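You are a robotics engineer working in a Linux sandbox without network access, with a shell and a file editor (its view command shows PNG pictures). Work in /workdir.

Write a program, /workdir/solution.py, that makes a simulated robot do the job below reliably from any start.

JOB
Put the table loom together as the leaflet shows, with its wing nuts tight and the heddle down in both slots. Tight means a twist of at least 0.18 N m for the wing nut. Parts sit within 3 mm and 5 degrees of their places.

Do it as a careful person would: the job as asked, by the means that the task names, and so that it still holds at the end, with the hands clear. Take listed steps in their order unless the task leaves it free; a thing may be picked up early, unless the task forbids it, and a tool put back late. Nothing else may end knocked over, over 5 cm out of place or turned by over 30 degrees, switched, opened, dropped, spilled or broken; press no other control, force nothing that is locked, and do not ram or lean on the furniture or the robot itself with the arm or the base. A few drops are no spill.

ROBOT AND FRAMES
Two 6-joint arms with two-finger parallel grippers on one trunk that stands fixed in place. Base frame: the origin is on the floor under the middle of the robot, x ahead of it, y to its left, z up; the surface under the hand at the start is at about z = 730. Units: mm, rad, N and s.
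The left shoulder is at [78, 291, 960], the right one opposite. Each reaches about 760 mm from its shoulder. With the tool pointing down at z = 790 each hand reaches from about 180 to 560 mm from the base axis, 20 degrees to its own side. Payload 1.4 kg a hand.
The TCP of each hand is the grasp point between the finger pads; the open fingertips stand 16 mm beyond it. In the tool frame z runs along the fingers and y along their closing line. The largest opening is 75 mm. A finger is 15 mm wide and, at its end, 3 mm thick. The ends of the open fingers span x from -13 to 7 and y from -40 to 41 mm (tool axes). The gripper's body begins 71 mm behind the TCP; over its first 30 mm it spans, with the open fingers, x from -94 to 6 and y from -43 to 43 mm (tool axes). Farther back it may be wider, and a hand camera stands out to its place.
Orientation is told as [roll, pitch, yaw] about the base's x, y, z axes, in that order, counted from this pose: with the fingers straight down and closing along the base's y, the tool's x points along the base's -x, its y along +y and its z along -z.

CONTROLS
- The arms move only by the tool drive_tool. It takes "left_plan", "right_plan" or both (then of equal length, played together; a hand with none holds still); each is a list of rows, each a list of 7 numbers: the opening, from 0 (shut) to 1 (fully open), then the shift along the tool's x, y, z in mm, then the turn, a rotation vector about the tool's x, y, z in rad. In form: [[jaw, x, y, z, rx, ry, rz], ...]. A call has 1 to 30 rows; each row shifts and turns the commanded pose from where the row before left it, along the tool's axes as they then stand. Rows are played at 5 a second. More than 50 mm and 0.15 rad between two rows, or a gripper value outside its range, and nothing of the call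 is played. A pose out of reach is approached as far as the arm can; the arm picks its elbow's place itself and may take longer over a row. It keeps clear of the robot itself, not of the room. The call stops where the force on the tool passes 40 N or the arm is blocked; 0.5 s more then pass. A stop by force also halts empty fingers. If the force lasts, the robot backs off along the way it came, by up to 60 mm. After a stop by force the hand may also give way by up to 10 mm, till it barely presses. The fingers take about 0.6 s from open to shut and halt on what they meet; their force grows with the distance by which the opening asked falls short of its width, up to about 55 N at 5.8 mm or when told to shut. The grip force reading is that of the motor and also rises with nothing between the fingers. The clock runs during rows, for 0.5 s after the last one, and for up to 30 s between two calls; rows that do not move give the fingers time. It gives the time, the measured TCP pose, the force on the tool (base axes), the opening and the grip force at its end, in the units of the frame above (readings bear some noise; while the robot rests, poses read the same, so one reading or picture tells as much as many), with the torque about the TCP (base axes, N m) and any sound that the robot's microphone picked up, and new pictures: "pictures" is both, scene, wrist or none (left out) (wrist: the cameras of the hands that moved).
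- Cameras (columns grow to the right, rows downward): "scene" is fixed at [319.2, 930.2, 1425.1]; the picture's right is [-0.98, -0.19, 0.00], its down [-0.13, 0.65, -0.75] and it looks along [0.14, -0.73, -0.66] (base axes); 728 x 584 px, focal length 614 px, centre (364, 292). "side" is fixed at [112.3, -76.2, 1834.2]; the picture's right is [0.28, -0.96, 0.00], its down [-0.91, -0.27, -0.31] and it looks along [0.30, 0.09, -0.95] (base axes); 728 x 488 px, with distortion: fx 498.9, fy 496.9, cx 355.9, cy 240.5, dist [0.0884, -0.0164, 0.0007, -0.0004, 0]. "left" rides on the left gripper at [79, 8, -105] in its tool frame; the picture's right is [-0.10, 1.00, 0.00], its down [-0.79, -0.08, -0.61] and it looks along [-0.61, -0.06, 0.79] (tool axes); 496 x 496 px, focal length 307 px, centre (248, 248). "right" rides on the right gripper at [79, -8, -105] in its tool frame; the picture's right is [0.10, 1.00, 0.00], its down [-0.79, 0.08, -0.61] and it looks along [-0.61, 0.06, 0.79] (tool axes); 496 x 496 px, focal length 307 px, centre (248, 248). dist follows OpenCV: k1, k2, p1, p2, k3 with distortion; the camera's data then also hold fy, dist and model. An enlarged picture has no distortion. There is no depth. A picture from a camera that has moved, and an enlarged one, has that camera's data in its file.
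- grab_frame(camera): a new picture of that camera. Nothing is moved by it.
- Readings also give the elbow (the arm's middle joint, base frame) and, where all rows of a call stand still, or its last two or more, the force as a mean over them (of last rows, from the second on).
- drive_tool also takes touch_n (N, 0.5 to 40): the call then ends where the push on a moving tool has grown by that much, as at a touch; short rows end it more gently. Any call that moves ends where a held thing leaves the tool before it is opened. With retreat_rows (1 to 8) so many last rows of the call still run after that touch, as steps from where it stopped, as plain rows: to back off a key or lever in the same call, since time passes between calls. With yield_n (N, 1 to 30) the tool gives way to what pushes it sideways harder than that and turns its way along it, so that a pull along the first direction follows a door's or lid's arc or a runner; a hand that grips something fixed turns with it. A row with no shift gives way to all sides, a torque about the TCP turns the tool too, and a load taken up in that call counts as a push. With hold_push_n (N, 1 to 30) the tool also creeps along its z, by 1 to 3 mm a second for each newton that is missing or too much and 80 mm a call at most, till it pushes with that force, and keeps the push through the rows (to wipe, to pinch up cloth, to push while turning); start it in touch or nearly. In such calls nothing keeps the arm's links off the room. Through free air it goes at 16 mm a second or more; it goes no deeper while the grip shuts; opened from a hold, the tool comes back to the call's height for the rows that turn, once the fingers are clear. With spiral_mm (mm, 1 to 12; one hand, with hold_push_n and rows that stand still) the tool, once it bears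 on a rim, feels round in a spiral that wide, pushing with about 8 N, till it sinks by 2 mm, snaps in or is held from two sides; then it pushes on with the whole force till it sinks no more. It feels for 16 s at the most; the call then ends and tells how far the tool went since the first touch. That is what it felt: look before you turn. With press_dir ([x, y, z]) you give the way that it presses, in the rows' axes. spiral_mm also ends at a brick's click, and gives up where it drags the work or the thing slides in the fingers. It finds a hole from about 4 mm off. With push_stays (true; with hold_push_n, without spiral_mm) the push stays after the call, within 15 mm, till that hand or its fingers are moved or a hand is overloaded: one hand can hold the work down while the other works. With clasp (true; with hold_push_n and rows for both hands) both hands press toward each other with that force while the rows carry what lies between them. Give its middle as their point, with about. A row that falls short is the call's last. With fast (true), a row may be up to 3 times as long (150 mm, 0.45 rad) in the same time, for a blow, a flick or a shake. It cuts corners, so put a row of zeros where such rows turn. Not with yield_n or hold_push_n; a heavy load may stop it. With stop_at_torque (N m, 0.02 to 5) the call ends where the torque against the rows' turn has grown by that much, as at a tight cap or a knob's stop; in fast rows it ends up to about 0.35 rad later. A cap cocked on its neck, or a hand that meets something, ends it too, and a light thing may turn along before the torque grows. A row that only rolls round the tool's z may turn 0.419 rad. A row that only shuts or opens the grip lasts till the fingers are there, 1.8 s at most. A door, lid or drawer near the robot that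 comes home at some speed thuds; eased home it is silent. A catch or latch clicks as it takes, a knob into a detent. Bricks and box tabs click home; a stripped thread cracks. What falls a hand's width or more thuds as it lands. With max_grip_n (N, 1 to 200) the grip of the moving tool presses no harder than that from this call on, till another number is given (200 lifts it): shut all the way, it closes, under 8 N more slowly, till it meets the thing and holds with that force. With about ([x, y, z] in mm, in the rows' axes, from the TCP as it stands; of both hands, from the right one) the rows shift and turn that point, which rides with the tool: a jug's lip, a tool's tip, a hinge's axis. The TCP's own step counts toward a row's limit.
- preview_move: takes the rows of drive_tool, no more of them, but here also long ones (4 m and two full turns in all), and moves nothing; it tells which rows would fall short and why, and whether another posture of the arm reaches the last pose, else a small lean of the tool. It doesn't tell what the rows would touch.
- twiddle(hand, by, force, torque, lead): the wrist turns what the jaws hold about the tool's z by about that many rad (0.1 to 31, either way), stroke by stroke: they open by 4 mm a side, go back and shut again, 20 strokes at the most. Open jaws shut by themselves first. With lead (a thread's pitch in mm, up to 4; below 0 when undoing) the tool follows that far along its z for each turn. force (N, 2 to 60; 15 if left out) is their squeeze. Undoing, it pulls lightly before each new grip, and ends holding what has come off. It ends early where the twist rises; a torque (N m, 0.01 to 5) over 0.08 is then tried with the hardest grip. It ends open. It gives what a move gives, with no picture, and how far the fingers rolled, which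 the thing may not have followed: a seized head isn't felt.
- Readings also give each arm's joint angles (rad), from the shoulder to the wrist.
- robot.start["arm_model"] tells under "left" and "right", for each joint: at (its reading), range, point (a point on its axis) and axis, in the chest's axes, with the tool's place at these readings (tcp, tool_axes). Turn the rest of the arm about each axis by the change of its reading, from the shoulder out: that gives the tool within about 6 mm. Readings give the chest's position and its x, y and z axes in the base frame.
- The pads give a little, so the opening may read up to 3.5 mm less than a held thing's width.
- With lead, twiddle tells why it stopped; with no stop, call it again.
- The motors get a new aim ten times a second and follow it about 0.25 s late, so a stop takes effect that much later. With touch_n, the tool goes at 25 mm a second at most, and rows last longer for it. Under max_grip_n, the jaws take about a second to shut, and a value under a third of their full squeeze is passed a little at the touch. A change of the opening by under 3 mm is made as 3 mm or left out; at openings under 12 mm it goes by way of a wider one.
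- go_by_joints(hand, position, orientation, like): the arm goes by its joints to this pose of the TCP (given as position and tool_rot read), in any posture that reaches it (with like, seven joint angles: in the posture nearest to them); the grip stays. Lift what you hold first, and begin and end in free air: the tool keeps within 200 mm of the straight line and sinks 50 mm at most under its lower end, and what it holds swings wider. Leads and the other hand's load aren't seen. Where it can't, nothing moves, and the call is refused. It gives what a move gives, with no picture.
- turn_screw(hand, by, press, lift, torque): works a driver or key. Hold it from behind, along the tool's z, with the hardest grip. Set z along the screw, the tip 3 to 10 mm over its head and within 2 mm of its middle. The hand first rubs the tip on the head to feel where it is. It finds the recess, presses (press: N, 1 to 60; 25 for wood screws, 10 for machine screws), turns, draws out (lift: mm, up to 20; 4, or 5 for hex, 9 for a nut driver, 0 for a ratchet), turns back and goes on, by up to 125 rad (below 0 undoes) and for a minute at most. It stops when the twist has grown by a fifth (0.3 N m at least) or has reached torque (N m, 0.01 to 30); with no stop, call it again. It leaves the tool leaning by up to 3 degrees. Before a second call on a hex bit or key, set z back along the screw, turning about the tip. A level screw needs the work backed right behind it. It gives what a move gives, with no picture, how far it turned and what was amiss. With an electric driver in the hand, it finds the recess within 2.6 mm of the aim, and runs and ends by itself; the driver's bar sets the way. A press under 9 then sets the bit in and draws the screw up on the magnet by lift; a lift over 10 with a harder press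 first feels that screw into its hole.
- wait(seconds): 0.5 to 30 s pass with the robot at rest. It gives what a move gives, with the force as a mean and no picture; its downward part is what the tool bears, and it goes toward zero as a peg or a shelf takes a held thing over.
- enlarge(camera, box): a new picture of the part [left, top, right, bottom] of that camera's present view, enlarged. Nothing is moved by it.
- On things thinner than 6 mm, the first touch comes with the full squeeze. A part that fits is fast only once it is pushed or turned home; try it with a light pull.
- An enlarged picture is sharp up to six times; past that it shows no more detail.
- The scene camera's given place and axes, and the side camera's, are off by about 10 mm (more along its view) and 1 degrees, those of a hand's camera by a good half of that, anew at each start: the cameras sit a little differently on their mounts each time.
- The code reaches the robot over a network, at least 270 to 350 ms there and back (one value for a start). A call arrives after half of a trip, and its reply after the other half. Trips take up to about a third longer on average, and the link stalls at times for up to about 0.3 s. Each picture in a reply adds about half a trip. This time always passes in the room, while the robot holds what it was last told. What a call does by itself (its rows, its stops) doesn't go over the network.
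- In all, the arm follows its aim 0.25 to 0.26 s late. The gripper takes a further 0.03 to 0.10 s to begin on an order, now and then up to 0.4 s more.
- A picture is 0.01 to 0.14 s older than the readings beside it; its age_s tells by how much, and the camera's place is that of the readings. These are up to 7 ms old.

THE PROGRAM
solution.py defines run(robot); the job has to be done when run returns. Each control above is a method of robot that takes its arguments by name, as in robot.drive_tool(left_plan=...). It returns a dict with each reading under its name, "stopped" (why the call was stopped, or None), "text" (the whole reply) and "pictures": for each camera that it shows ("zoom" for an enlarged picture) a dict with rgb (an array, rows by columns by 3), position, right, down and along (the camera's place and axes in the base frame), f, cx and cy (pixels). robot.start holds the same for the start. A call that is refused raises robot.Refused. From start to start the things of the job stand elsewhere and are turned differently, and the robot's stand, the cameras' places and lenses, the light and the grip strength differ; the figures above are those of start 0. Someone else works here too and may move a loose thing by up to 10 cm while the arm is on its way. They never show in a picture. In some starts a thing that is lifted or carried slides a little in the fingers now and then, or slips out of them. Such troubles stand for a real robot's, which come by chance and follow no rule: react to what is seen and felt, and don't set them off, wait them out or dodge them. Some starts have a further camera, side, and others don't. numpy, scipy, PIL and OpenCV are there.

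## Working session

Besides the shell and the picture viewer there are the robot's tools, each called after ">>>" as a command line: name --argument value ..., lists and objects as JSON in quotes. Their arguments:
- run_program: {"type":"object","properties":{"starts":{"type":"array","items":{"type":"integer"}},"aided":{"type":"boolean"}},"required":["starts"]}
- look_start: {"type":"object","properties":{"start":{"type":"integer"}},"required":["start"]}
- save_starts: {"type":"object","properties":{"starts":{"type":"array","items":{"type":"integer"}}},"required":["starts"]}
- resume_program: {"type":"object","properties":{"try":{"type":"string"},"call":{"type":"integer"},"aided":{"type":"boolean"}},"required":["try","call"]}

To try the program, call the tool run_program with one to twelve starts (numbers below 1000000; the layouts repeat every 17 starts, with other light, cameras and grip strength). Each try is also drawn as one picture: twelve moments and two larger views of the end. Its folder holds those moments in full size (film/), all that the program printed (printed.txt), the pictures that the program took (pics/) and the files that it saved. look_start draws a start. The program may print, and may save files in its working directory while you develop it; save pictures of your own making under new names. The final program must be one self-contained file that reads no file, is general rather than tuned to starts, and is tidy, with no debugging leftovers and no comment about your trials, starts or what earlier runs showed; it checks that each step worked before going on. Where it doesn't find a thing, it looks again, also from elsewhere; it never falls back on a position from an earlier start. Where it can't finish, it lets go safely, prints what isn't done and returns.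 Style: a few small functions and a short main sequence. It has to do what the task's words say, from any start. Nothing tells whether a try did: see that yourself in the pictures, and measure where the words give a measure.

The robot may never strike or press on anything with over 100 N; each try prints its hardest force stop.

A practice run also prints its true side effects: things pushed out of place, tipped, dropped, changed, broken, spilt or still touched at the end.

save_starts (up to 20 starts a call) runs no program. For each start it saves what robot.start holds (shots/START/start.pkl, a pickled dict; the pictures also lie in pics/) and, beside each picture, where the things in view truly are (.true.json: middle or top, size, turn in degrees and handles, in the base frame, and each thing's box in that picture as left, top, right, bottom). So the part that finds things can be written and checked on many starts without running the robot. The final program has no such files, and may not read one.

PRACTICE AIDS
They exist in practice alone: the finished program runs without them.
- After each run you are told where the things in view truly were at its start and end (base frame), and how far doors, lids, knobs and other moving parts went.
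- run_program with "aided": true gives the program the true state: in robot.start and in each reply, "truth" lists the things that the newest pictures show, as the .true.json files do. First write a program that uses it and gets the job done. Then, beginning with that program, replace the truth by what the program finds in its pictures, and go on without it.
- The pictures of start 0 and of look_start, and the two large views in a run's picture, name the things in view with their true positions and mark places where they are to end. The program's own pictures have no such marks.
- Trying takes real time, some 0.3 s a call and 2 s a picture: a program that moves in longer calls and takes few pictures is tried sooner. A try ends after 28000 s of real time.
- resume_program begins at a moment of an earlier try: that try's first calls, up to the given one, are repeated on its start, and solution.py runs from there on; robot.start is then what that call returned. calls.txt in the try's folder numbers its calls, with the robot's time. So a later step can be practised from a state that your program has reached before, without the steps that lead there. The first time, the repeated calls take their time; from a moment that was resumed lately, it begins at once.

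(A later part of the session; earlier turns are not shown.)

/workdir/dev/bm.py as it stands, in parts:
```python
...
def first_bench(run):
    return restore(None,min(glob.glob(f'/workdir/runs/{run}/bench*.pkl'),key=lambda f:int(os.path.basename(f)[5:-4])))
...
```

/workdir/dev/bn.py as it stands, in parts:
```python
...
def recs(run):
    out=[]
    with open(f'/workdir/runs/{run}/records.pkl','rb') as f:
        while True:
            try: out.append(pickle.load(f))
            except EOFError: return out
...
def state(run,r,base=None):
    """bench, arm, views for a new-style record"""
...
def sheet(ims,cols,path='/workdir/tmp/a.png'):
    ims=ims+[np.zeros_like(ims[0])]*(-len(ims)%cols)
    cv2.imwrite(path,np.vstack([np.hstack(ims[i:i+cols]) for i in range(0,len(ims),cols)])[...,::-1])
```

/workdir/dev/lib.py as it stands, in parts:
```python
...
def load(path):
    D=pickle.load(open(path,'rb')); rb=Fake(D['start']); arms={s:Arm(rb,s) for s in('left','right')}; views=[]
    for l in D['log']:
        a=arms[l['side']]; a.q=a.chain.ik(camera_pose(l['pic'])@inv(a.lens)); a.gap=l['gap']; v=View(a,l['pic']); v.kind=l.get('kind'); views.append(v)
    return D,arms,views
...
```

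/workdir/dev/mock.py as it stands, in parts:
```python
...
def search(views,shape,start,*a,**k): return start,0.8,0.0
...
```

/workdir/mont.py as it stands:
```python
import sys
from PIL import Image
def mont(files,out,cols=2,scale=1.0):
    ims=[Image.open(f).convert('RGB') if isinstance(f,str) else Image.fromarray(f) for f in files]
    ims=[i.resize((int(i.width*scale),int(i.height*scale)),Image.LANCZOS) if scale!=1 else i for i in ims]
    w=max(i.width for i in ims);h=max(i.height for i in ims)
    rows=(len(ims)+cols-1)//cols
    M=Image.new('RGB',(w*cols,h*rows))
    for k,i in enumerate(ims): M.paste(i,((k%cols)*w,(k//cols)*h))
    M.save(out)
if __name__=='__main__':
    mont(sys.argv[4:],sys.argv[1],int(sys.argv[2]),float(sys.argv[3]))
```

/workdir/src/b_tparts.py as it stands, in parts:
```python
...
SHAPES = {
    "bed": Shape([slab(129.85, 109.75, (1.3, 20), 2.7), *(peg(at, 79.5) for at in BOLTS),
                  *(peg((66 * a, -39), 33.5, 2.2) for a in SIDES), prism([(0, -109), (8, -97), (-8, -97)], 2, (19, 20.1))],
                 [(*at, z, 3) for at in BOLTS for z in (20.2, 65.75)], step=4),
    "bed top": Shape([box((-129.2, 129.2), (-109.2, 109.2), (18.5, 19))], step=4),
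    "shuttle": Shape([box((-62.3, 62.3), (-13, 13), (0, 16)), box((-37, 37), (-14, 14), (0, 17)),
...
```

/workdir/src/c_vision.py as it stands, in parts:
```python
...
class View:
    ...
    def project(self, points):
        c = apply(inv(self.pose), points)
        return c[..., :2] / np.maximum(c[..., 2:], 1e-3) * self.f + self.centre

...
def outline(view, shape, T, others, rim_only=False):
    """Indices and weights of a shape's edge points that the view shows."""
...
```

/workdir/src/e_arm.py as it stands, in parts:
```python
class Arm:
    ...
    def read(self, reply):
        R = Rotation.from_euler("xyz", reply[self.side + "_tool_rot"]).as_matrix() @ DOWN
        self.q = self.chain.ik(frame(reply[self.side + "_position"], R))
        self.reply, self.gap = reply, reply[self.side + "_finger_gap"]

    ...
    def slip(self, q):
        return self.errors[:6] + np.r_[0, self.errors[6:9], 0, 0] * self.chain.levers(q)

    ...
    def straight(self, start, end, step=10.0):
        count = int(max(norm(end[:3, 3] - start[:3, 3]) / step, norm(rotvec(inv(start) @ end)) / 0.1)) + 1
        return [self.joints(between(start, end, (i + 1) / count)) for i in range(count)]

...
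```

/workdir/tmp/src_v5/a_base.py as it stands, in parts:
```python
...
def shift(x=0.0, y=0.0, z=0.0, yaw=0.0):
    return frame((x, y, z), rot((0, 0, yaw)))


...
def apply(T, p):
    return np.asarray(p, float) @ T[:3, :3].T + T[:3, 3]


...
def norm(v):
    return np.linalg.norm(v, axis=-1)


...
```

```bash
cd /workdir && ls runs/040_start1709/pics | sed -n 51,80p | tr '\n' ' '; cat runs/040_start1709/pics/08[3-7]_right.json; cat dev/bn.py
```

```text
069_left.json 069_left.png 072_left.json 072_left.png 085_left.json 085_left.png 088_left.json 088_left.png 101_left.json 101_left.png 108_right.json 108_right.png 111_right.json 111_right.png 118_left.json 118_left.png 121_left.json 121_left.png 123_left.json 123_left.png 125_left.json 125_left.png 127_left.json 127_left.png 130_left.json 130_left.png 133_right.json 133_right.png 136_right.json 136_right.png exec(open('/workdir/dev/bm.py').read())
def recs(run):
    out=[]
    with open(f'/workdir/runs/{run}/records.pkl','rb') as f:
        while True:
            try: out.append(pickle.load(f))
            except EOFError: return out
_C={}
def state(run,r,base=None):
    """bench, arm, views for a new-style record"""
    if run not in _C: _C[run]=first_bench(base or run),hand_pics(run)[1 if base else 0:]
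    b,pics=_C[run]; arm=b.arms[r['side']=='right']; b.parts=[]; b.bed.pose=r['bed'].copy()
    for k,pose,seat in r['parts']:
        p=Part(k,pose); p.seat=seat; b.parts.append(p)
    key=(run,len(b.seated()))
    if _C.get('key')!=key:
        b.loom=b.bed.shape
        for p in b.seated()[:1]: b.fix(p,p.seat)
        _C['key']=key
    return b,arm,[view_of(arm,pics[n-1],gap) for n,gap in r['views']]
def crop(v,items,centre,half=60,z=5,others=()):
    u=v.project(centre); l,t=(u-half).astype(int); M=np.float32([[z,0,-l*z+(z-1)/2],[0,z,-t*z+(z-1)/2]])
    img=cv2.warpAffine(v.rgb,M,(2*half*z,2*half*z),flags=cv2.INTER_CUBIC)
    for k,(S,T) in enumerate(items):
        i,w=outline(v,S,T,[*others,*hand_of(v,S)])
        for p in v.project(apply(T,S.points[i])): cv2.circle(img,tuple(np.rint(M@np.r_[p,1]).astype(int)),1,[(0,255,0),(255,0,255),(0,255,255)][k],-1)
    return img
def sheet(ims,cols,path='/workdir/tmp/a.png'):
    ims=ims+[np.zeros_like(ims[0])]*(-len(ims)%cols)
    cv2.imwrite(path,np.vstack([np.hstack(ims[i:i+cols]) for i in range(0,len(ims),cols)])[...,::-1])cat: 'runs/040_start1709/pics/08[3-7]_right.json': No such file or directory
```

```bash
cd /workdir && cat dev/bm.py | head -40; cat > tmp/x1.py <<'EOF'
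exec(open('/workdir/dev/bn.py').read())
run='040_start1709'
R=[r for r in recs(run) if r['tag']=='inspect' and r['call'] in (83,86,123,126)]
ims=[]
for r in R:
    b,arm,vs=state(run,r); v=vs[0]
    print(r['call'],v.q,v.tool[:3,3],arm.chain.straight(), r['pose'][:3,3])
    t=[t for t in r['truth'] if 'shuttle' in t['name']][0]; T=shift(*t['centre'][:2],730,np.radians(t['yaw']))
    img=v.rgb.copy()
    for S,X in [(SHAPES['shuttle'],T),(b.bed.shape,b.bed.pose)]+[(p.shape,p.pose) for p in b.parts if p.kind=='riser']:
        i,w=outline(v,S,X,[])
        for u in v.project(apply(X,S.points[i])): cv2.circle(img,tuple(np.rint(u).astype(int)),1,(0,255,0),-1)
    ims.append(img)
sheet(ims,2)
EOF
python tmp/x1.py
```

```text
exec(open('/workdir/dev/lib.py').read()); exec(open('/workdir/dev/save.py').read())
import json
from PIL import Image
def note(*a): pass
def picture(path):
    d=json.load(open(path[:-4]+'.json')); d['rgb']=np.array(Image.open(path).convert('RGB')); return d
def view_of(arm,path,gap=75):
    p=picture(path); arm.q=arm.chain.ik(camera_pose(p)@inv(arm.lens)); arm.gap=gap; return View(arm,p)
def hand_pics(run):
    return [f for f in sorted(glob.glob(f'/workdir/runs/{run}/pics/*.png'),key=lambda f:int(os.path.basename(f).split('_')[0])) if os.path.basename(f).split('_')[1][:-4] in('left','right','zoom') and not os.path.basename(f).startswith('000')]
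def records(run):
    out=[]
    with open(f'/workdir/runs/{run}/measures.pkl','rb') as f:
        while True:
            try: out.append(pickle.load(f))
            except EOFError: return out
def first_bench(run):
    return restore(None,min(glob.glob(f'/workdir/runs/{run}/bench*.pkl'),key=lambda f:int(os.path.basename(f)[5:-4])))
_B={}
def setup(run,r):
    if run not in _B: _B[run]=first_bench(run),hand_pics(run)
    b,pics=_B[run]; arm=b.arms[r['side']=='right']; b.parts=[]; b.bed.pose=r['before'][1].copy()
    key=(run,len(r['seated']))
    for k,s in r['seated']:
        p=Part(k,b.bed.pose@s); p.seat=s; b.parts.append(p)
    if _B.get('key')!=key:
        b.loom=b.bed.shape
        for p in b.parts[:1]: b.fix(p,p.seat)
        _B['key']=key
    return b,arm,[view_of(arm,pics[n-1],gap) for n,gap in r['views']]
def terr(r,T,bed):
    k=r['kind']; c=apply(T,(0,0,MID[k]))
    tb=[t for t in r['truth'] if t['name']=='loom bed']; tp=sorted([t for t in r['truth'] if t['name'].endswith(k) and norm(np.array(t['centre'])-c)<30],key=lambda t:norm(np.array(t['centre'])-c))
    if not tb or not tp: return None
    B=shift(*tb[0]['centre'][:2],730,yaw_of(bed)+wrap(np.radians(tb[0]['yaw'])-yaw_of(bed),PI))
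    return apply(inv(bed),c)-apply(inv(B),tp[0]['centre'])
def true_bed(R,j):
    """true bed pose with the yaw refined from risers seated on it at any moment at which it lay the same"""
    tb=[t for t in R[j]['truth'] if t['name']=='loom bed']
    if not tb: return None
83 [0.35 1.35 0.45 1.   1.47 1.85] [620.75 -38.84 792.11] 0.24027344216109092 [635.64 -31.52 729.92]
86 [0.35 1.53 0.32 0.92 1.45 1.82] [627.19 -30.42 735.6 ] 0.24027344216109092 [643.39 -25.6  731.27]
123 [ 0.39  1.25  0.55  0.82  1.25 -1.24] [631.96 -56.26 808.89] 0.24027344216109092 [637.3  -30.52 729.94]
126 [ 0.39  1.34  0.6   0.69  1.25 -1.23] [636.96 -56.28 752.2 ] 0.24027344216109092 [639.41 -29.71 726.52]
```

View /workdir/tmp/a.png

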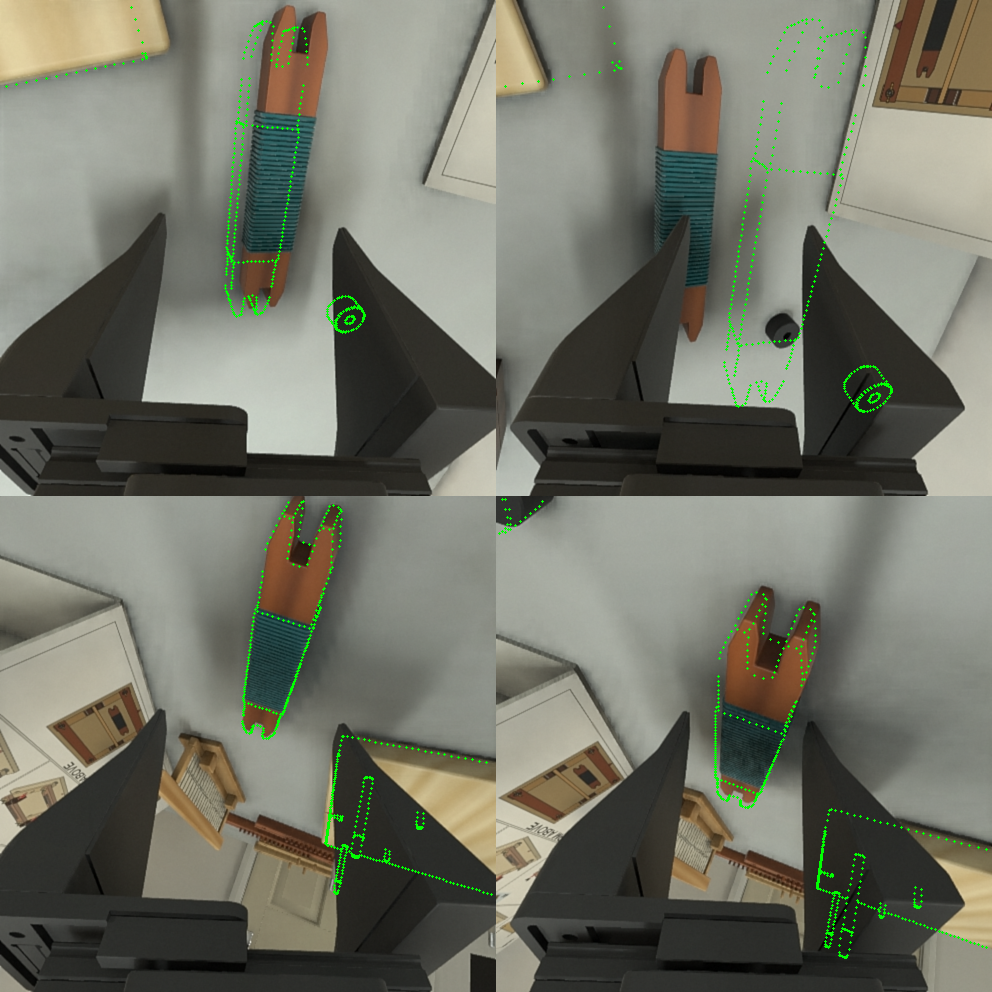

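```bash
cd /workdir && sed -n 89,125p runs/040_start1714/notes.txt | grep -v show | cut -c1-220; awk '/^#1(1[1-9]|2[0-9]|3[0-5]) /{p=1} /^#136/{p=0} p' runs/040_start1714/replies.txt | grep "^#\|right_pos\|right_force\|right_joint\|right_wrist\|reach" | paste - - - - - | cut -c1-260
```

```text
PLAN riser right [ 409. -361.] [546. -77. 750.] 0.0 -0.83 call 111 t 1568.78
inspect riser [ 1.44 -1.94 -0.08] -0.51 0.7 0.53
inspect riser [ 0.18 -0.07 -0.29] 2.65 0.64 0.52
at grasp [-0.65 -0.35 -0.44] [-0.71 -0.68  0.89] F [-0.7, 0.7, 1.0]
gripped 22.8 24.0
lifted 22.8
   held 0.62 [ 0.45  0.61  0.81  0.15 -0.21  0.01] 22.8
   bed 0.77 [-3.27  5.01  4.03 -0.82  0.08  0.26]
   held 0.53 [0.7  0.52 0.43 0.09 0.23 0.01] 22.8
   bed 0.66 [ 5.13 -1.02  0.04 -0.13 -0.43 -0.43]
stroke riser 0 [  8.84 -31.46 -18.2   -7.02  -1.62   0.47] [-18.2 -18.2] F [5.7, 2.0, 0.5] err [ 0.6  0.4 -0.3  7. ]
   held 0.57 [0.64 0.54 0.53 0.09 0.22 0.01] 22.8
   bed 0.65 [-1.71 -0.85 -1.18 -0.58  0.15  0.43]
stroke riser 1 [ 3.6  -8.04  0.5  -2.07 -0.79 -0.91] [0.5 0.5] F [6.7, 2.0, 7.4] err [-0.5  0.2 -0.5  2. ]
   held 0.57 [0.61 0.53 0.55 0.09 0.24 0.01] 22.4
   bed 0.67 [-0.61  0.21 -2.1  -0.39 -0.35  0.  ]
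stroke riser 2 [  6.02 -11.29   0.2   -2.76  -0.39   0.15] [0.2 0.2] F [5.0, 0.6, 8.2] err [-0.   0.1 -0.8  3. ]
   held 0.56 [0.61 0.44 0.52 0.1  0.22 0.01] 22.4
   bed 0.65 [-0.21 -0.95 -1.92 -0.45 -0.08  0.11]
stroke riser 3 [ 4.34 -5.85  0.12 -1.67 -0.54 -0.3 ] [0.12 0.12] F [4.2, 1.0, 9.4] err [ 0.3  0.4 -0.9  1. ]
   held 0.56 [0.68 0.42 0.53 0.07 0.26 0.01] 22.4
   bed 0.63 [ 0.09  0.71 -2.29 -0.44 -0.1   0.02]
stroke riser 4 [ 4.28 -8.74  0.28 -2.12 -0.55 -0.2 ] [0.28 0.28] F [4.8, 0.1, 9.9] err [ 0.2 -0.5 -0.7  2. ]
   held 0.56 [0.55 0.52 0.48 0.05 0.21 0.01] 22.4
   bed 0.61 [-0.7   1.   -1.52 -0.46  0.51 -0.22]
stroke riser 5 [  3.55 -15.36   0.78  -3.    -1.68  -0.35] [0.78 0.78] F [7.7, 0.9, 11.9] err [-0.7  0.  -0.2  3. ]
   held 0.57 [0.57 0.54 0.56 0.12 0.2  0.01] 22.4
   bed 0.65 [-0.11 -0.33 -3.06 -0.29 -0.39  0.07]
#112 drive_tool [('right_plan', 27)]	right_position: [418.8, -364.5, 800.4]	right_force: [1.0, 0.1, 1.0]	right_wrist_torque: [0.02, 0.04, 0.0]	right_joint angles: [-0.169, 0.623, 0.0, 1.733, 0.71, 1.536, -0.195]
#115 drive_tool [('right_plan', 14)]	right_position: [419.3, -366.3, 767.4]	right_force: [0.6, -0.3, 1.9]	right_wrist_torque: [-0.02, 0.02, -0.01]	right_joint angles: [-0.175, 0.698, 0.0, 1.759, 0.611, 1.536, -0.197]
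#116 drive_tool [('right_plan', 14)]	right_position: [421.1, -366.9, 745.9]	right_force: [-0.7, 0.7, 1.0]	right_wrist_torque: [-0.03, 0.08, -0.03]	right_joint angles: [-0.176, 0.754, 0.0, 1.763, 0.553, 1.532, -0.201]
#119 drive_tool [('right_plan', 4), ('max_grip_n', 200)]	right_position: [421.3, -367.0, 745.7]	right_force: [1.3, 0.6, 2.3]	right_wrist_torque: [-0.03, 0.07, 0.01]	right_joint angles: [-0.176, 0.754, 0.0, 1.763, 0.552, 1.532, -0.201]
#120 drive_tool [('right_plan', 7)]	right_position: [419.3, -367.0, 776.2]	right_force: [-0.1, 0.0, -1.9]	right_wrist_torque: [-0.04, -0.02, -0.03]	right_joint angles: [-0.178, 0.689, 0.0, 1.735, 0.658, 1.532, -0.201]
#121 drive_tool [('right_plan', 3), ('max_grip_n', 200)]	right_position: [419.4, -367.1, 776.3]	right_force: [-0.2, 0.2, -2.0]	right_wrist_torque: [-0.02, -0.02, 0.0]	right_joint angles: [-0.178, 0.689, 0.0, 1.735, 0.66, 1.532, -0.201]
#122 drive_tool [('right_plan', 30)]	right_position: [569.5, -33.7, 900.7]	right_force: [-13.1, -6.2, -5.3]	right_wrist_torque: [0.34, -0.86, 0.07]	right_joint angles: [0.4, 1.108, 0.0, 0.496, 1.314, 1.529, 1.977]
#123 drive_tool [('right_plan', 2)]	right_position: [576.9, -30.2, 904.4]	right_force: [-10.9, -5.8, -4.9]	right_wrist_torque: [0.41, -0.94, 0.04]	right_joint angles: [0.4, 1.119, 0.0, 0.471, 1.295, 1.529, 1.977]
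#126 drive_tool [('right_plan', 20)]	right_position: [529.7, -82.8, 813.5]	right_force: [5.7, 2.0, 0.5]	right_wrist_torque: [-0.01, 0.03, -0.01]	right_joint angles: [0.34, 1.154, 0.0, 0.716, 1.326, 1.529, 1.915]
#129 drive_tool [('right_plan', 25)]	right_position: [552.3, -76.6, 830.9]	right_force: [6.7, 2.0, 7.4]	right_wrist_torque: [-0.06, -0.08, 0.04]	right_joint angles: [0.339, 1.178, 0.0, 0.6, 1.333, 1.534, 1.93]
#132 drive_tool [('right_plan', 30)]	right_position: [549.4, -77.7, 830.7]	right_force: [5.0, 0.6, 8.2]	right_wrist_torque: [-0.11, -0.02, 0.0]	right_joint angles: [0.337, 1.175, 0.0, 0.607, 1.339, 1.532, 1.909]
#135 drive_tool [('right_plan', 30)]	right_position: [554.4, -76.1, 831.4]	right_force: [8.0, 1.3, 8.8]	right_wrist_torque: [-0.08, -0.09, 0.04]	right_joint angles: [0.339, 1.183, 0.0, 0.588, 1.332, 1.538, 1.916]
```

```bash
cd /workdir && cat > tmp/x2.py <<'EOF'
import glob,re,numpy as np,ast
rows=[]
for f in glob.glob('/workdir/runs/0[3-4]*/replies.txt'):
    for blk in open(f).read().split('\n#')[1:]:
        side='left' if 'left_plan' in blk.split('\n')[0] else 'right'
        try:
            g=lambda k: ast.literal_eval(re.search(side+'_'+k+r': (\[.*\])',blk).group(1))
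            q=g('joint angles'); rows.append([*q,np.linalg.norm(g('wrist_torque')[:2]),np.linalg.norm(g('force')),g('position')[2]])
        except Exception as e: pass
A=np.array(rows); print(len(A))
np.set_printoptions(precision=2,suppress=True,linewidth=200)
for lo in np.arange(-2.2,2.2,.3):
    m=(A[:,6]>=lo)&(A[:,6]<lo+.3)
    print(round(lo,1),[ (f'{p:.2f}',int((m&(A[:,4]>p)&(A[:,4]<=p+.08)).sum()), round(float(np.median(A[m&(A[:,4]>p)&(A[:,4]<=p+.08),7])),2) if (m&(A[:,4]>p)&(A[:,4]<=p+.08)).any() else None) for p in np.arange(1.2,1.56,.08)])
EOF
python tmp/x2.py
```

```text
17825
-2.2 [('1.20', 0, None), ('1.28', 0, None), ('1.36', 0, None), ('1.44', 22, 0.06), ('1.52', 4, 0.09)]
-1.9 [('1.20', 71, 0.06), ('1.28', 23, 0.05), ('1.36', 7, 0.04), ('1.44', 15, 0.05), ('1.52', 9, 0.09)]
-1.6 [('1.20', 12, 0.05), ('1.28', 2, 0.07), ('1.36', 2, 0.04), ('1.44', 10, 0.08), ('1.52', 2, 0.05)]
-1.3 [('1.20', 73, 0.05), ('1.28', 47, 0.04), ('1.36', 65, 0.05), ('1.44', 16, 0.07), ('1.52', 2, 0.09)]
-1.0 [('1.20', 11, 0.04), ('1.28', 16, 0.03), ('1.36', 20, 0.03), ('1.44', 10, 0.04), ('1.52', 0, None)]
-0.7 [('1.20', 27, 0.07), ('1.28', 35, 0.03), ('1.36', 121, 0.04), ('1.44', 141, 0.05), ('1.52', 20, 0.05)]
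-0.4 [('1.20', 144, 0.06), ('1.28', 203, 0.05), ('1.36', 756, 0.04), ('1.44', 213, 0.05), ('1.52', 0, None)]
-0.1 [('1.20', 114, 0.05), ('1.28', 125, 0.04), ('1.36', 365, 0.04), ('1.44', 223, 0.04), ('1.52', 7, 0.02)]
0.2 [('1.20', 127, 0.04), ('1.28', 114, 0.05), ('1.36', 188, 0.05), ('1.44', 162, 0.05), ('1.52', 2, 0.04)]
0.5 [('1.20', 72, 0.07), ('1.28', 55, 0.06), ('1.36', 205, 0.05), ('1.44', 241, 0.05), ('1.52', 5, 0.06)]
0.8 [('1.20', 9, 0.04), ('1.28', 25, 0.07), ('1.36', 84, 0.05), ('1.44', 37, 0.05), ('1.52', 2, 0.06)]
1.1 [('1.20', 33, 0.03), ('1.28', 16, 0.05), ('1.36', 11, 0.06), ('1.44', 20, 0.04), ('1.52', 0, None)]
1.4 [('1.20', 78, 0.05), ('1.28', 21, 0.06), ('1.36', 7, 0.04), ('1.44', 4, 0.08), ('1.52', 0, None)]
1.7 [('1.20', 65, 0.16), ('1.28', 68, 0.07), ('1.36', 29, 0.07), ('1.44', 20, 0.05), ('1.52', 5, 0.06)]
2.0 [('1.20', 0, None), ('1.28', 0, None), ('1.36', 0, None), ('1.44', 0, None), ('1.52', 0, None)]
```

```bash
cd /workdir && cat >> tmp/x2.py <<'EOF'
print()
m=(np.abs(A[:,6])>1.85)&(A[:,4]>1.27)
B=A[m]; B=B[np.argsort(B[:,4])]
for r in B[::max(1,len(B)//60)]: print(r)
EOF
python tmp/x2.py | tail -n +18 | head -80
```

```text
[  0.35   1.19   0.     0.77   1.28   1.53   1.92   0.08   2.84 780.7 ]
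[  0.41   1.14   0.     0.49   1.28   1.53   1.98   1.18  20.96 888.  ]
[  0.41   1.13   0.     0.43   1.28   1.53   1.98   1.27  13.3  913.9 ]
[  0.35   1.21   0.     0.71   1.28   1.55   1.92   0.13   7.73 785.4 ]
[  0.35   1.27   0.     0.52   1.28   1.53   1.93   0.07   9.52 805.  ]
[  1.08   1.12   0.     0.8    1.29   1.57  -1.86   0.06   2.67 809.4 ]
[  0.35   1.19   0.     0.71   1.29   1.55   1.94   0.02   1.77 793.7 ]
[  0.34   1.18   0.     0.76   1.3    1.53   1.9    0.04   3.47 789.4 ]
[  0.27   0.96   0.     0.9    1.3    1.56   1.86   0.02   2.06 857.7 ]
[  0.33   1.22   0.     0.51   1.3    1.51   1.93   0.16  12.76 834.8 ]
[  0.34   1.2    0.     0.74   1.31   1.53   1.93   0.05   7.75 785.2 ]
[  0.36   1.22   0.     0.7    1.31   1.55   1.92   0.15   4.4  785.3 ]
[  0.35   1.22   0.     0.69   1.31   1.55   1.93   0.05   2.32 787.5 ]
[  0.35   1.21   0.     0.72   1.31   1.52   1.91   0.03   3.15 784.6 ]
[  0.35   1.16   0.     0.64   1.31   1.54   1.93   0.13  11.99 829.2 ]
[  0.35   1.16   0.     0.64   1.32   1.54   1.93   0.17  13.82 829.4 ]
[  0.35   1.09   0.     0.91   1.32   1.57   1.94   0.07   6.87 796.7 ]
[  0.34   1.17   0.     0.62   1.32   1.54   1.92   0.11  14.27 829.6 ]
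[  0.34   1.2    0.     0.72   1.32   1.53   1.91   0.06   1.49 791.3 ]
[  0.34   1.18   0.     0.6    1.32   1.54   1.92   0.12  10.34 830.9 ]
[  0.34   1.15   0.     0.72   1.33   1.53   1.92   0.03   6.06 813.5 ]
[  0.34   1.21   0.     0.71   1.33   1.53   1.92   0.05   6.64 786.2 ]
[  0.33   1.13   0.     0.76   1.33   1.53   1.89   0.03   4.54 812.  ]
[  0.34   1.18   0.     0.6    1.33   1.53   1.93   0.1   10.18 830.9 ]
[  0.34   1.18   0.     0.6    1.33   1.53   1.92   0.11  11.   830.7 ]
[  0.41   1.11   0.     0.51   1.33   1.53   1.98   1.03   7.19 890.9 ]
[  0.4    1.09   0.     0.54   1.34   1.53   1.99   0.65  15.2  897.7 ]
[  0.35   1.17   0.     0.62   1.34   1.54   1.93   0.15  14.2  830.  ]
[  0.35   1.2    0.     0.7    1.35   1.53   1.92   0.04   4.02 796.3 ]
[  1.09   1.04   0.     0.78   1.35   1.56  -1.86   0.03   2.18 852.5 ]
[  0.34   1.18   0.     0.6    1.36   1.53   1.91   0.13   4.5  831.5 ]
[  0.35   1.17   0.     0.61   1.36   1.54   1.93   0.12  11.36 831.5 ]
[  0.33   1.15   0.     0.73   1.36   1.53   1.89   0.07   2.98 815.3 ]
[  0.34   1.17   0.     0.67   1.36   1.55   1.93   0.03   1.45 815.4 ]
[  0.34   1.18   0.     0.58   1.36   1.53   1.91   0.09   9.19 832.  ]
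[  0.33   1.15   0.     0.73   1.36   1.53   1.88   0.02   1.55 813.5 ]
[  0.35   1.18   0.     0.62   1.37   1.55   1.91   0.07   2.8  822.9 ]
[  0.33   1.16   0.     0.7    1.37   1.53   1.89   0.05   3.06 812.2 ]
[  0.33   1.19   0.     0.66   1.38   1.53   1.91   0.12   3.08 808.6 ]
[  0.33   1.17   0.     0.66   1.38   1.53   1.91   0.02   1.97 819.5 ]
[  0.29   1.02   0.     0.64   1.38   1.54   1.85   0.79  11.47 899.5 ]
[  0.3    1.03   0.     0.63   1.38   1.53   1.87   0.79   6.   899.6 ]
[  0.34   1.03   0.     0.63   1.39   1.54   1.92   0.67   7.69 896.5 ]
[  0.36   0.98   0.     0.86   1.44   1.53   1.96   0.47  11.08 861.9 ]
[  0.36   0.73   0.     1.13   1.44   1.53   1.96   0.04   5.88 907.1 ]
[  1.15   1.1    0.     0.52   1.45   1.72  -1.93   0.08   8.63 894.5 ]
[  1.15   1.1    0.     0.53   1.45   1.72  -1.93   0.03   4.93 895.  ]
[  -0.73   -0.63    0.      1.48    1.47    0.88   -1.93    0.44    3.12 1236.4 ]
[  0.35   1.02   0.     0.65   1.47   1.55   1.93   0.05   7.96 892.3 ]
[   1.81   -0.52    0.      1.52    1.48    1.24    1.94    0.32    0.67 1207.7 ]
[  1.15   1.02   0.     0.65   1.48   1.54   1.87   0.04   7.92 894.8 ]
[  -2.45   -0.3     0.      1.76    1.49    1.37   -1.93    0.04    3.46 1061.9 ]
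[   1.36   -0.35    0.      1.79    1.49    1.62    1.96    0.03    1.97 1066.3 ]
[  -2.56   -0.34    0.      1.84    1.49    1.49   -2.04    0.07    3.7  1047.4 ]
[  -2.45   -0.28    0.      1.75    1.5     1.34   -1.9     0.07    1.71 1058.7 ]
[  -2.55   -0.56    0.      1.66    1.5     1.13   -1.98    0.06    4.96 1149.6 ]
[   2.52   -0.84    0.      2.05    1.5     1.5     1.95    0.17    5.97 1070.8 ]
[  -2.43   -0.26    0.      1.72    1.5     1.36   -1.91    0.07    2.81 1064.  ]
[   1.39   -0.36    0.      1.8     1.51    1.55    1.94    0.04    4.31 1065.9 ]
[   1.44   -0.45    0.      1.85    1.51    1.55    1.96    0.07    4.66 1068.  ]
[  -2.57   -0.33    0.      1.85    1.51    1.49   -2.04    0.04    3.68 1043.4 ]
[  -2.57   -0.34    0.      1.83    1.51    1.5    -2.05    0.04    2.92 1052.7 ]
[   1.5    -0.37    0.      1.85    1.51    1.47    1.89    0.03    4.86 1056.2 ]
[  -2.42   -0.29    0.      1.76    1.52    1.39   -1.97    0.08    2.75 1058.1 ]
[   1.34   -0.37    0.      1.86    1.52    1.47    1.89    0.1     3.44 1054.8 ]
[  -2.04   -0.91    0.      2.16    1.53    1.24   -1.86    0.15    2.83 1030.6 ]
[  -1.92   -0.89    0.      2.14    1.53    1.26   -1.9     0.12    2.94 1037.7 ]
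[  -2.52   -0.56    0.      1.64    1.54    1.07   -1.92    0.1     2.9  1152.2 ]
```

```bash
cd /workdir && cat > tmp/x2.py <<'EOF'
import glob,re,numpy as np,ast
np.set_printoptions(precision=2,suppress=True,linewidth=200)
for f in sorted(glob.glob('/workdir/runs/0[3-4]*/replies.txt')):
    for blk in open(f).read().split('\n#')[1:]:
        side='left' if 'left_plan' in blk.split('\n')[0] else 'right'
        try:
            g=lambda k: ast.literal_eval(re.search(side+'_'+k+r': (\[.*\])',blk).group(1))
            q=g('joint angles'); t=np.linalg.norm(g('wrist_torque')[:2])
            if (t>0.55 and g('position')[2]>860) or (q[4]>1.4 and abs(q[6])>1.7 and q[1]>0.5): print(f.split('/')[3],blk.split()[0],side,np.array(q),g('wrist_torque'),g('force'),g('position'))
        except Exception as e: pass
EOF
python tmp/x2.py | cut -c1-200 | head -70
```

```text
030_start13 395 left [ 0.21  1.05  0.    0.62  1.52  1.57 -1.83] [-0.01, 0.05, 0.04] [-2.4, 0.5, 0.0] [555.3, 238.5, 883.6]
030_start13 398 left [ 0.21  1.05  0.    0.62  1.52  1.57 -1.83] [-0.01, -0.02, 0.01] [-2.8, 1.9, -0.3] [555.3, 238.4, 883.6]
030_start13 458 left [ 0.21  1.07  0.    0.59  1.54  1.57 -1.82] [-0.01, 0.05, 0.02] [-2.5, 0.5, -0.1] [556.0, 237.8, 883.4]
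030_start13 461 left [ 0.21  1.07  0.    0.59  1.54  1.57 -1.82] [-0.04, 0.03, 0.05] [-2.2, 0.5, 0.1] [556.0, 237.7, 883.3]
030_start7 118 right [0.54 0.96 0.   0.78 1.41 1.54 1.78] [-0.04, -0.03, 0.02] [-0.4, -0.7, 0.3] [460.8, -4.1, 889.0]
030_start7 190 right [ 1.15  1.1   0.    0.52  1.45  1.72 -1.93] [0.08, 0.03, -0.05] [-2.8, -9.5, -1.1] [340.2, 159.6, 894.8]
030_start7 191 right [ 1.15  1.1   0.    0.53  1.45  1.72 -1.93] [0.01, 0.03, -0.05] [-1.7, -4.6, -0.5] [340.2, 159.7, 895.0]
034_start11 110 right [0.33 1.01 0.   0.68 1.45 1.54 1.92] [-0.01, -0.03, 0.07] [-7.2, -2.9, -0.8] [526.3, -89.5, 889.9]
034_start14 87 right [0.59 0.73 0.   0.46 1.38 1.79 0.55] [0.39, -0.55, 0.06] [-5.9, -5.7, -5.9] [482.4, -30.3, 1078.9]
034_start14 157 right [0.41 1.13 0.   0.43 1.28 1.53 1.98] [0.5, -1.17, 0.01] [-11.4, -4.9, -4.8] [585.2, -24.3, 913.9]
034_start14 158 right [0.41 1.14 0.   0.49 1.28 1.53 1.98] [0.46, -1.09, 0.08] [-17.3, -7.8, -8.9] [575.2, -28.0, 888.0]
034_start14 161 right [0.41 1.11 0.   0.51 1.33 1.53 1.98] [0.38, -0.96, 0.01] [6.2, 3.1, -1.9] [561.0, -33.7, 890.9]
034_start14 164 right [0.34 1.03 0.   0.63 1.39 1.54 1.92] [0.23, -0.63, -0.05] [7.2, 2.6, -0.7] [545.5, -76.6, 896.5]
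034_start14 167 right [0.29 1.02 0.   0.64 1.38 1.54 1.85] [0.22, -0.76, -0.07] [-10.2, -2.5, -4.6] [553.7, -103.1, 899.5]
034_start14 170 right [0.3  1.03 0.   0.63 1.38 1.53 1.87] [0.24, -0.75, 0.04] [-5.0, -2.3, -2.4] [554.7, -96.6, 899.6]
034_start14 173 right [0.35 1.04 0.   0.64 1.39 1.52 1.93] [0.23, -0.74, 0.05] [3.7, 0.3, -0.8] [542.0, -73.7, 887.7]
034_start14 242 right [0.36 0.98 0.   0.86 1.44 1.53 1.96] [0.14, -0.45, 0.03] [10.4, 3.6, -1.3] [488.4, -87.9, 861.9]
034_start14 243 right [0.36 0.97 0.   0.9  1.44 1.53 1.96] [0.09, -0.34, -0.04] [5.5, 2.5, -0.6] [480.5, -91.2, 855.9]
034_start14 244 right [0.36 0.97 0.   0.9  1.42 1.53 1.96] [0.01, -0.02, -0.01] [0.1, 0.0, 0.7] [483.4, -89.5, 854.4]
034_start14 245 right [0.36 0.73 0.   1.13 1.44 1.53 1.96] [0.03, -0.03, -0.03] [5.0, 3.1, -0.1] [443.7, -106.4, 907.1]
034_start14 285 right [0.4  1.09 0.   0.54 1.34 1.53 1.99] [0.27, -0.59, 0.07] [-13.2, -6.2, -4.3] [558.4, -37.2, 897.7]
034_start16 377 right [0.6  0.95 0.   0.81 1.42 1.56 1.74] [0.05, -0.03, 0.04] [-5.0, -4.2, -2.1] [434.5, 11.3, 887.5]
034_start7 120 right [0.53 0.95 0.   0.77 1.43 1.54 1.77] [0.01, -0.01, 0.06] [-4.0, -2.8, -0.4] [459.8, -7.6, 898.2]
034_start7 176 right [ 1.15  1.1   0.    0.52  1.45  1.72 -1.93] [-0.05, 0.06, -0.07] [2.9, 7.8, 2.3] [340.6, 160.4, 894.5]
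034_start7 177 right [ 1.15  1.1   0.    0.53  1.44  1.72 -1.93] [0.0, 0.06, -0.02] [1.9, 2.8, 0.5] [338.9, 160.6, 891.8]
034_start8 759 right [1.09 1.   0.   0.69 1.46 1.54 1.78] [0.08, 0.0, 0.03] [-3.2, -8.8, -1.5] [247.4, 165.6, 894.9]
034_start8 760 right [1.15 1.02 0.   0.65 1.48 1.54 1.87] [0.0, 0.04, 0.06] [-3.0, -7.1, -1.8] [222.7, 179.5, 894.8]
034_start8 872 right [1.09 1.01 0.   0.69 1.45 1.54 1.78] [0.08, 0.01, 0.09] [-2.0, -6.5, -0.5] [250.2, 166.4, 888.1]
034_start8 873 right [1.15 1.03 0.   0.65 1.47 1.54 1.87] [0.03, 0.0, 0.02] [-2.5, -5.5, -0.6] [225.2, 181.0, 889.4]
037_start16 816 left [0.75 0.25 0.   2.   0.73 1.59 0.74] [0.54, 0.27, 0.14] [4.7, 3.1, 23.6] [277.3, 59.6, 867.3]
037_start16 820 left [0.79 0.25 0.   1.99 0.75 1.62 0.77] [0.47, 0.29, 0.09] [6.7, 4.0, 26.1] [270.5, 57.3, 867.9]
037_start16 822 left [0.79 0.24 0.   2.   0.74 1.63 0.78] [0.47, 0.31, 0.06] [5.5, 5.4, 25.1] [269.6, 57.1, 867.7]
040_start1709 199 left [0.82 1.32 0.   0.4  1.45 1.55 1.78] [0.03, 0.06, -0.03] [-3.0, 3.3, 0.3] [388.5, -117.1, 808.2]
040_start1709 818 left [ 0.24  0.35  0.    1.62  0.75  1.25 -0.97] [0.21, -0.71, 0.1] [9.6, 1.5, 0.2] [479.5, 178.1, 936.8]
040_start1709 823 left [ 0.02  1.04  0.    0.6   1.41  1.08 -1.15] [0.11, 0.71, -0.22] [-4.7, 3.4, 24.3] [560.1, 247.6, 897.2]
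040_start1711 110 right [0.31 1.02 0.   0.66 1.47 1.54 1.84] [0.0, -0.05, 0.06] [-9.2, -3.8, -2.0] [526.2, -98.4, 892.7]
040_start1711 111 right [0.34 1.03 0.   0.62 1.48 1.54 1.92] [0.03, -0.02, 0.02] [-0.1, -0.9, 0.6] [527.7, -84.2, 894.7]
040_start1711 140 right [ 0.91  1.03  0.    0.65  1.46  1.54 -1.83] [0.0, 0.0, -0.04] [-2.9, -3.6, -0.2] [401.1, 77.8, 887.0]
040_start1711 629 right [0.35 1.02 0.   0.65 1.47 1.55 1.93] [0.01, -0.05, 0.06] [-7.2, -3.0, -1.6] [523.6, -84.7, 892.3]
040_start1711 711 right [ 0.88  0.96  0.    0.77  1.41  1.55 -1.77] [0.04, 0.0, -0.07] [-6.9, -8.8, -2.1] [407.0, 54.7, 887.8]
040_start1711 712 right [ 0.92  0.99  0.    0.73  1.43  1.55 -1.8 ] [0.04, 0.01, -0.02] [-3.3, -3.2, -1.1] [396.4, 72.7, 887.9]
040_start1711 735 right [ 0.99  1.07  0.    0.67  1.43  1.57 -1.74] [0.02, -0.03, -0.03] [-1.8, -2.8, -0.5] [370.9, 100.1, 865.6]
040_start1714 122 right [0.4  1.11 0.   0.5  1.31 1.53 1.98] [0.34, -0.86, 0.07] [-13.1, -6.2, -5.3] [569.5, -33.7, 900.7]
040_start1714 123 right [0.4  1.12 0.   0.47 1.29 1.53 1.98] [0.41, -0.94, 0.04] [-10.9, -5.8, -4.9] [576.9, -30.2, 904.4]
040_start1716 90 right [0.59 0.94 0.   0.8  1.43 1.56 1.73] [0.01, -0.04, 0.01] [-4.4, -3.7, -1.7] [435.9, 8.0, 890.5]
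040_start1716 403 right [0.6  0.94 0.   0.8  1.44 1.56 1.74] [0.02, -0.02, 0.07] [-5.3, -4.6, -2.0] [431.7, 11.4, 892.4]
```

```bash
cd /workdir && python mont.py tmp/m.png 2 1 shots/14/pics/*scene*.png shots/11/pics/*scene*.png; python - <<'EOF'
import pickle
for s in (14,11):
    d=pickle.load(open(f'/workdir/shots/{s}/start.pkl','rb')); print(d['arm_model']['right']['range'])
EOF
grep -n "side effect\|touched\|hardest\|struck" runs/040_start1714/*.txt | head
```

```text
[[-2.58309, 3.01942], [-1.53589, 2.05949], [0.0, 0.0], [0.03491, 3.05433], [-1.53589, 1.53589], [0.03491, 3.10669], [-2.05949, 2.05949]]
[[-2.58309, 3.01942], [-1.53589, 2.05949], [0.0, 0.0], [0.03491, 3.05433], [-1.53589, 1.53589], [0.03491, 3.10669], [-2.05949, 2.05949]]
```

View /workdir/tmp/m.png

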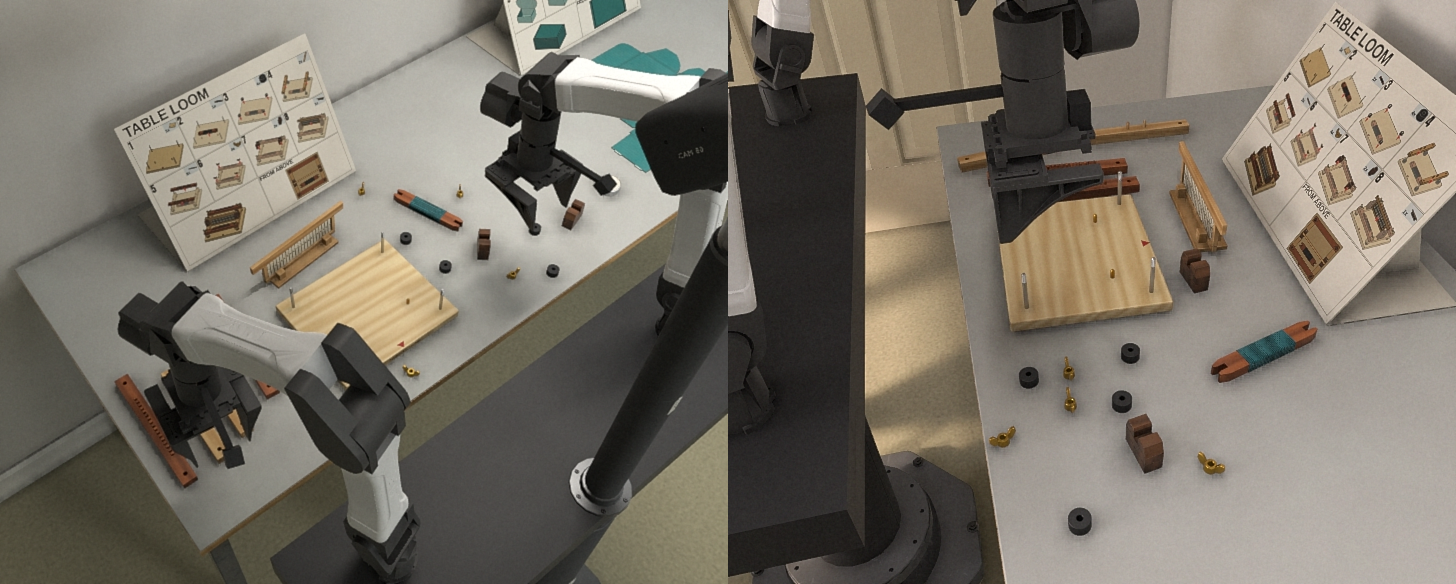

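```bash
cd /workdir && cat > tmp/x3.py <<'EOF'
exec(open('/workdir/dev/bn.py').read())
for run in sorted(os.path.basename(p) for p in glob.glob('/workdir/runs/0[34]*')):
    try: b=first_bench(run)
    except Exception as e: continue
    q=np.array([.4,1.1,.5,1.45,1.53,1.9])
    print(run,*[np.round(a.slip(q),3) for a in b.arms])
EOF
python tmp/x3.py | sed 's/  */ /g' | tail -40
```

```text
030_start0 [-0. -0.01 0.01 -0.01 -0. 0.08] [ 0.01 0.01 0.01 -0.02 0.04 0.12]
030_start10 [-0.01 -0. -0. -0.05 -0.02 -0.03] [ 0.01 0.01 -0. -0. 0.01 0.04]
030_start13 [-0.01 0.01 -0.01 -0.06 0. -0.04] [-0. 0.02 -0.01 0.04 0. 0.01]
030_start2 [ 0.01 -0.01 0.01 0.06 0.05 -0.02] [-0. 0.01 -0. -0.05 0.01 -0.06]
030_start6 [-0.01 0.02 -0.02 -0.05 0.01 -0.01] [-0. 0.01 -0.01 0.05 0. 0.02]
030_start7 [-0.01 -0.01 0.01 -0.03 -0.05 -0.06] [ 0.01 0.01 -0. -0.02 0.03 -0.03]
034_start1 [-0. -0. 0.01 -0.01 0.01 0.02] [ 0.01 0.01 -0. -0.08 0.02 -0. ]
034_start11 [-0. 0.01 -0. -0.03 0.02 -0.02] [ 0. -0. -0. -0. 0.03 0.06]
034_start12 [-0.01 0. -0.01 -0.01 0. -0.05] [ 0. 0.01 -0. 0.03 0.01 -0.05]
034_start14 [-0.02 0.01 -0.01 0. -0.05 0.11] [0.01 0.01 0. 0.07 0.04 0.01]
034_start15 [ 0. -0. 0. 0.01 0.01 -0.01] [ 0.01 0.01 -0.01 -0.1 -0. 0.03]
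034_start16 [-0. -0. 0.01 0.04 -0.04 -0.01] [ 0.01 0.01 0. -0.05 0. 0.03]
034_start3 [-0.01 -0.02 0.02 -0.02 -0.03 0.02] [ 0.01 0.01 -0. -0.04 0.03 0.01]
034_start7 [-0.01 -0. 0. -0.03 -0.05 -0.06] [ 0.01 0.01 0. -0.02 0.03 -0.03]
034_start8 [-0. -0. 0.02 0.08 -0.01 -0.01] [ 0.01 0. -0. -0.02 0.02 -0.05]
038_start16 [-0. -0. 0.01 0.04 -0.04 -0.01] [ 0.01 0.01 0. -0.05 0. 0.03]
039_start1701 [-0. 0. 0.01 -0.01 0.01 0.02] [ 0.01 0.01 0. -0.08 0.02 -0.01]
039_start1702 [ 0.02 -0. -0.01 0.07 0.05 -0.01] [-0.01 0.01 0. -0.05 0. -0.07]
039_start1703 [-0. -0. 0. -0.01 -0.04 -0. ] [ 0.01 0.01 -0. -0.04 0.03 0.01]
039_start1704 [-0. 0. -0.01 -0.03 0. 0.03] [ 0. 0.02 -0. 0. 0.04 -0.03]
039_start1705 [-0.02 -0. -0.01 -0.06 -0.05 0.06] [ 0.01 0.01 -0. 0.04 0.04 0.01]
039_start1706 [-0. 0.01 -0.01 -0.05 0.01 -0. ] [-0.01 0.01 -0.01 0.05 0. 0.01]
039_start1707 [-0.01 0.01 -0. -0.04 -0.05 -0.05] [ 0.01 0.01 0. -0.02 0.03 -0.02]
039_start1708 [-0. 0. 0.01 0.08 -0.01 -0. ] [ 0.01 0.01 -0. -0.01 0.01 -0.04]
040_start1709 [-0.01 0. 0. -0.03 -0.01 0.04] [ 0. 0.01 -0. 0.06 0.01 0.04]
040_start1711 [-0. 0.01 -0.01 -0.01 0.02 -0.02] [ 0. 0.01 0. -0.01 0.03 0.05]
040_start1713 [-0. 0. -0. -0.07 -0. -0.04] [-0.01 0.02 -0.01 0.05 0. 0.01]
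040_start1714 [-0.02 0.01 -0.01 0. -0.05 0.12] [0.01 0.01 0. 0.07 0.04 0.01]
040_start1716 [-0. -0. 0.01 0.04 -0.03 -0.01] [ 0.01 0.01 0.01 -0.05 0.01 0.03]
```

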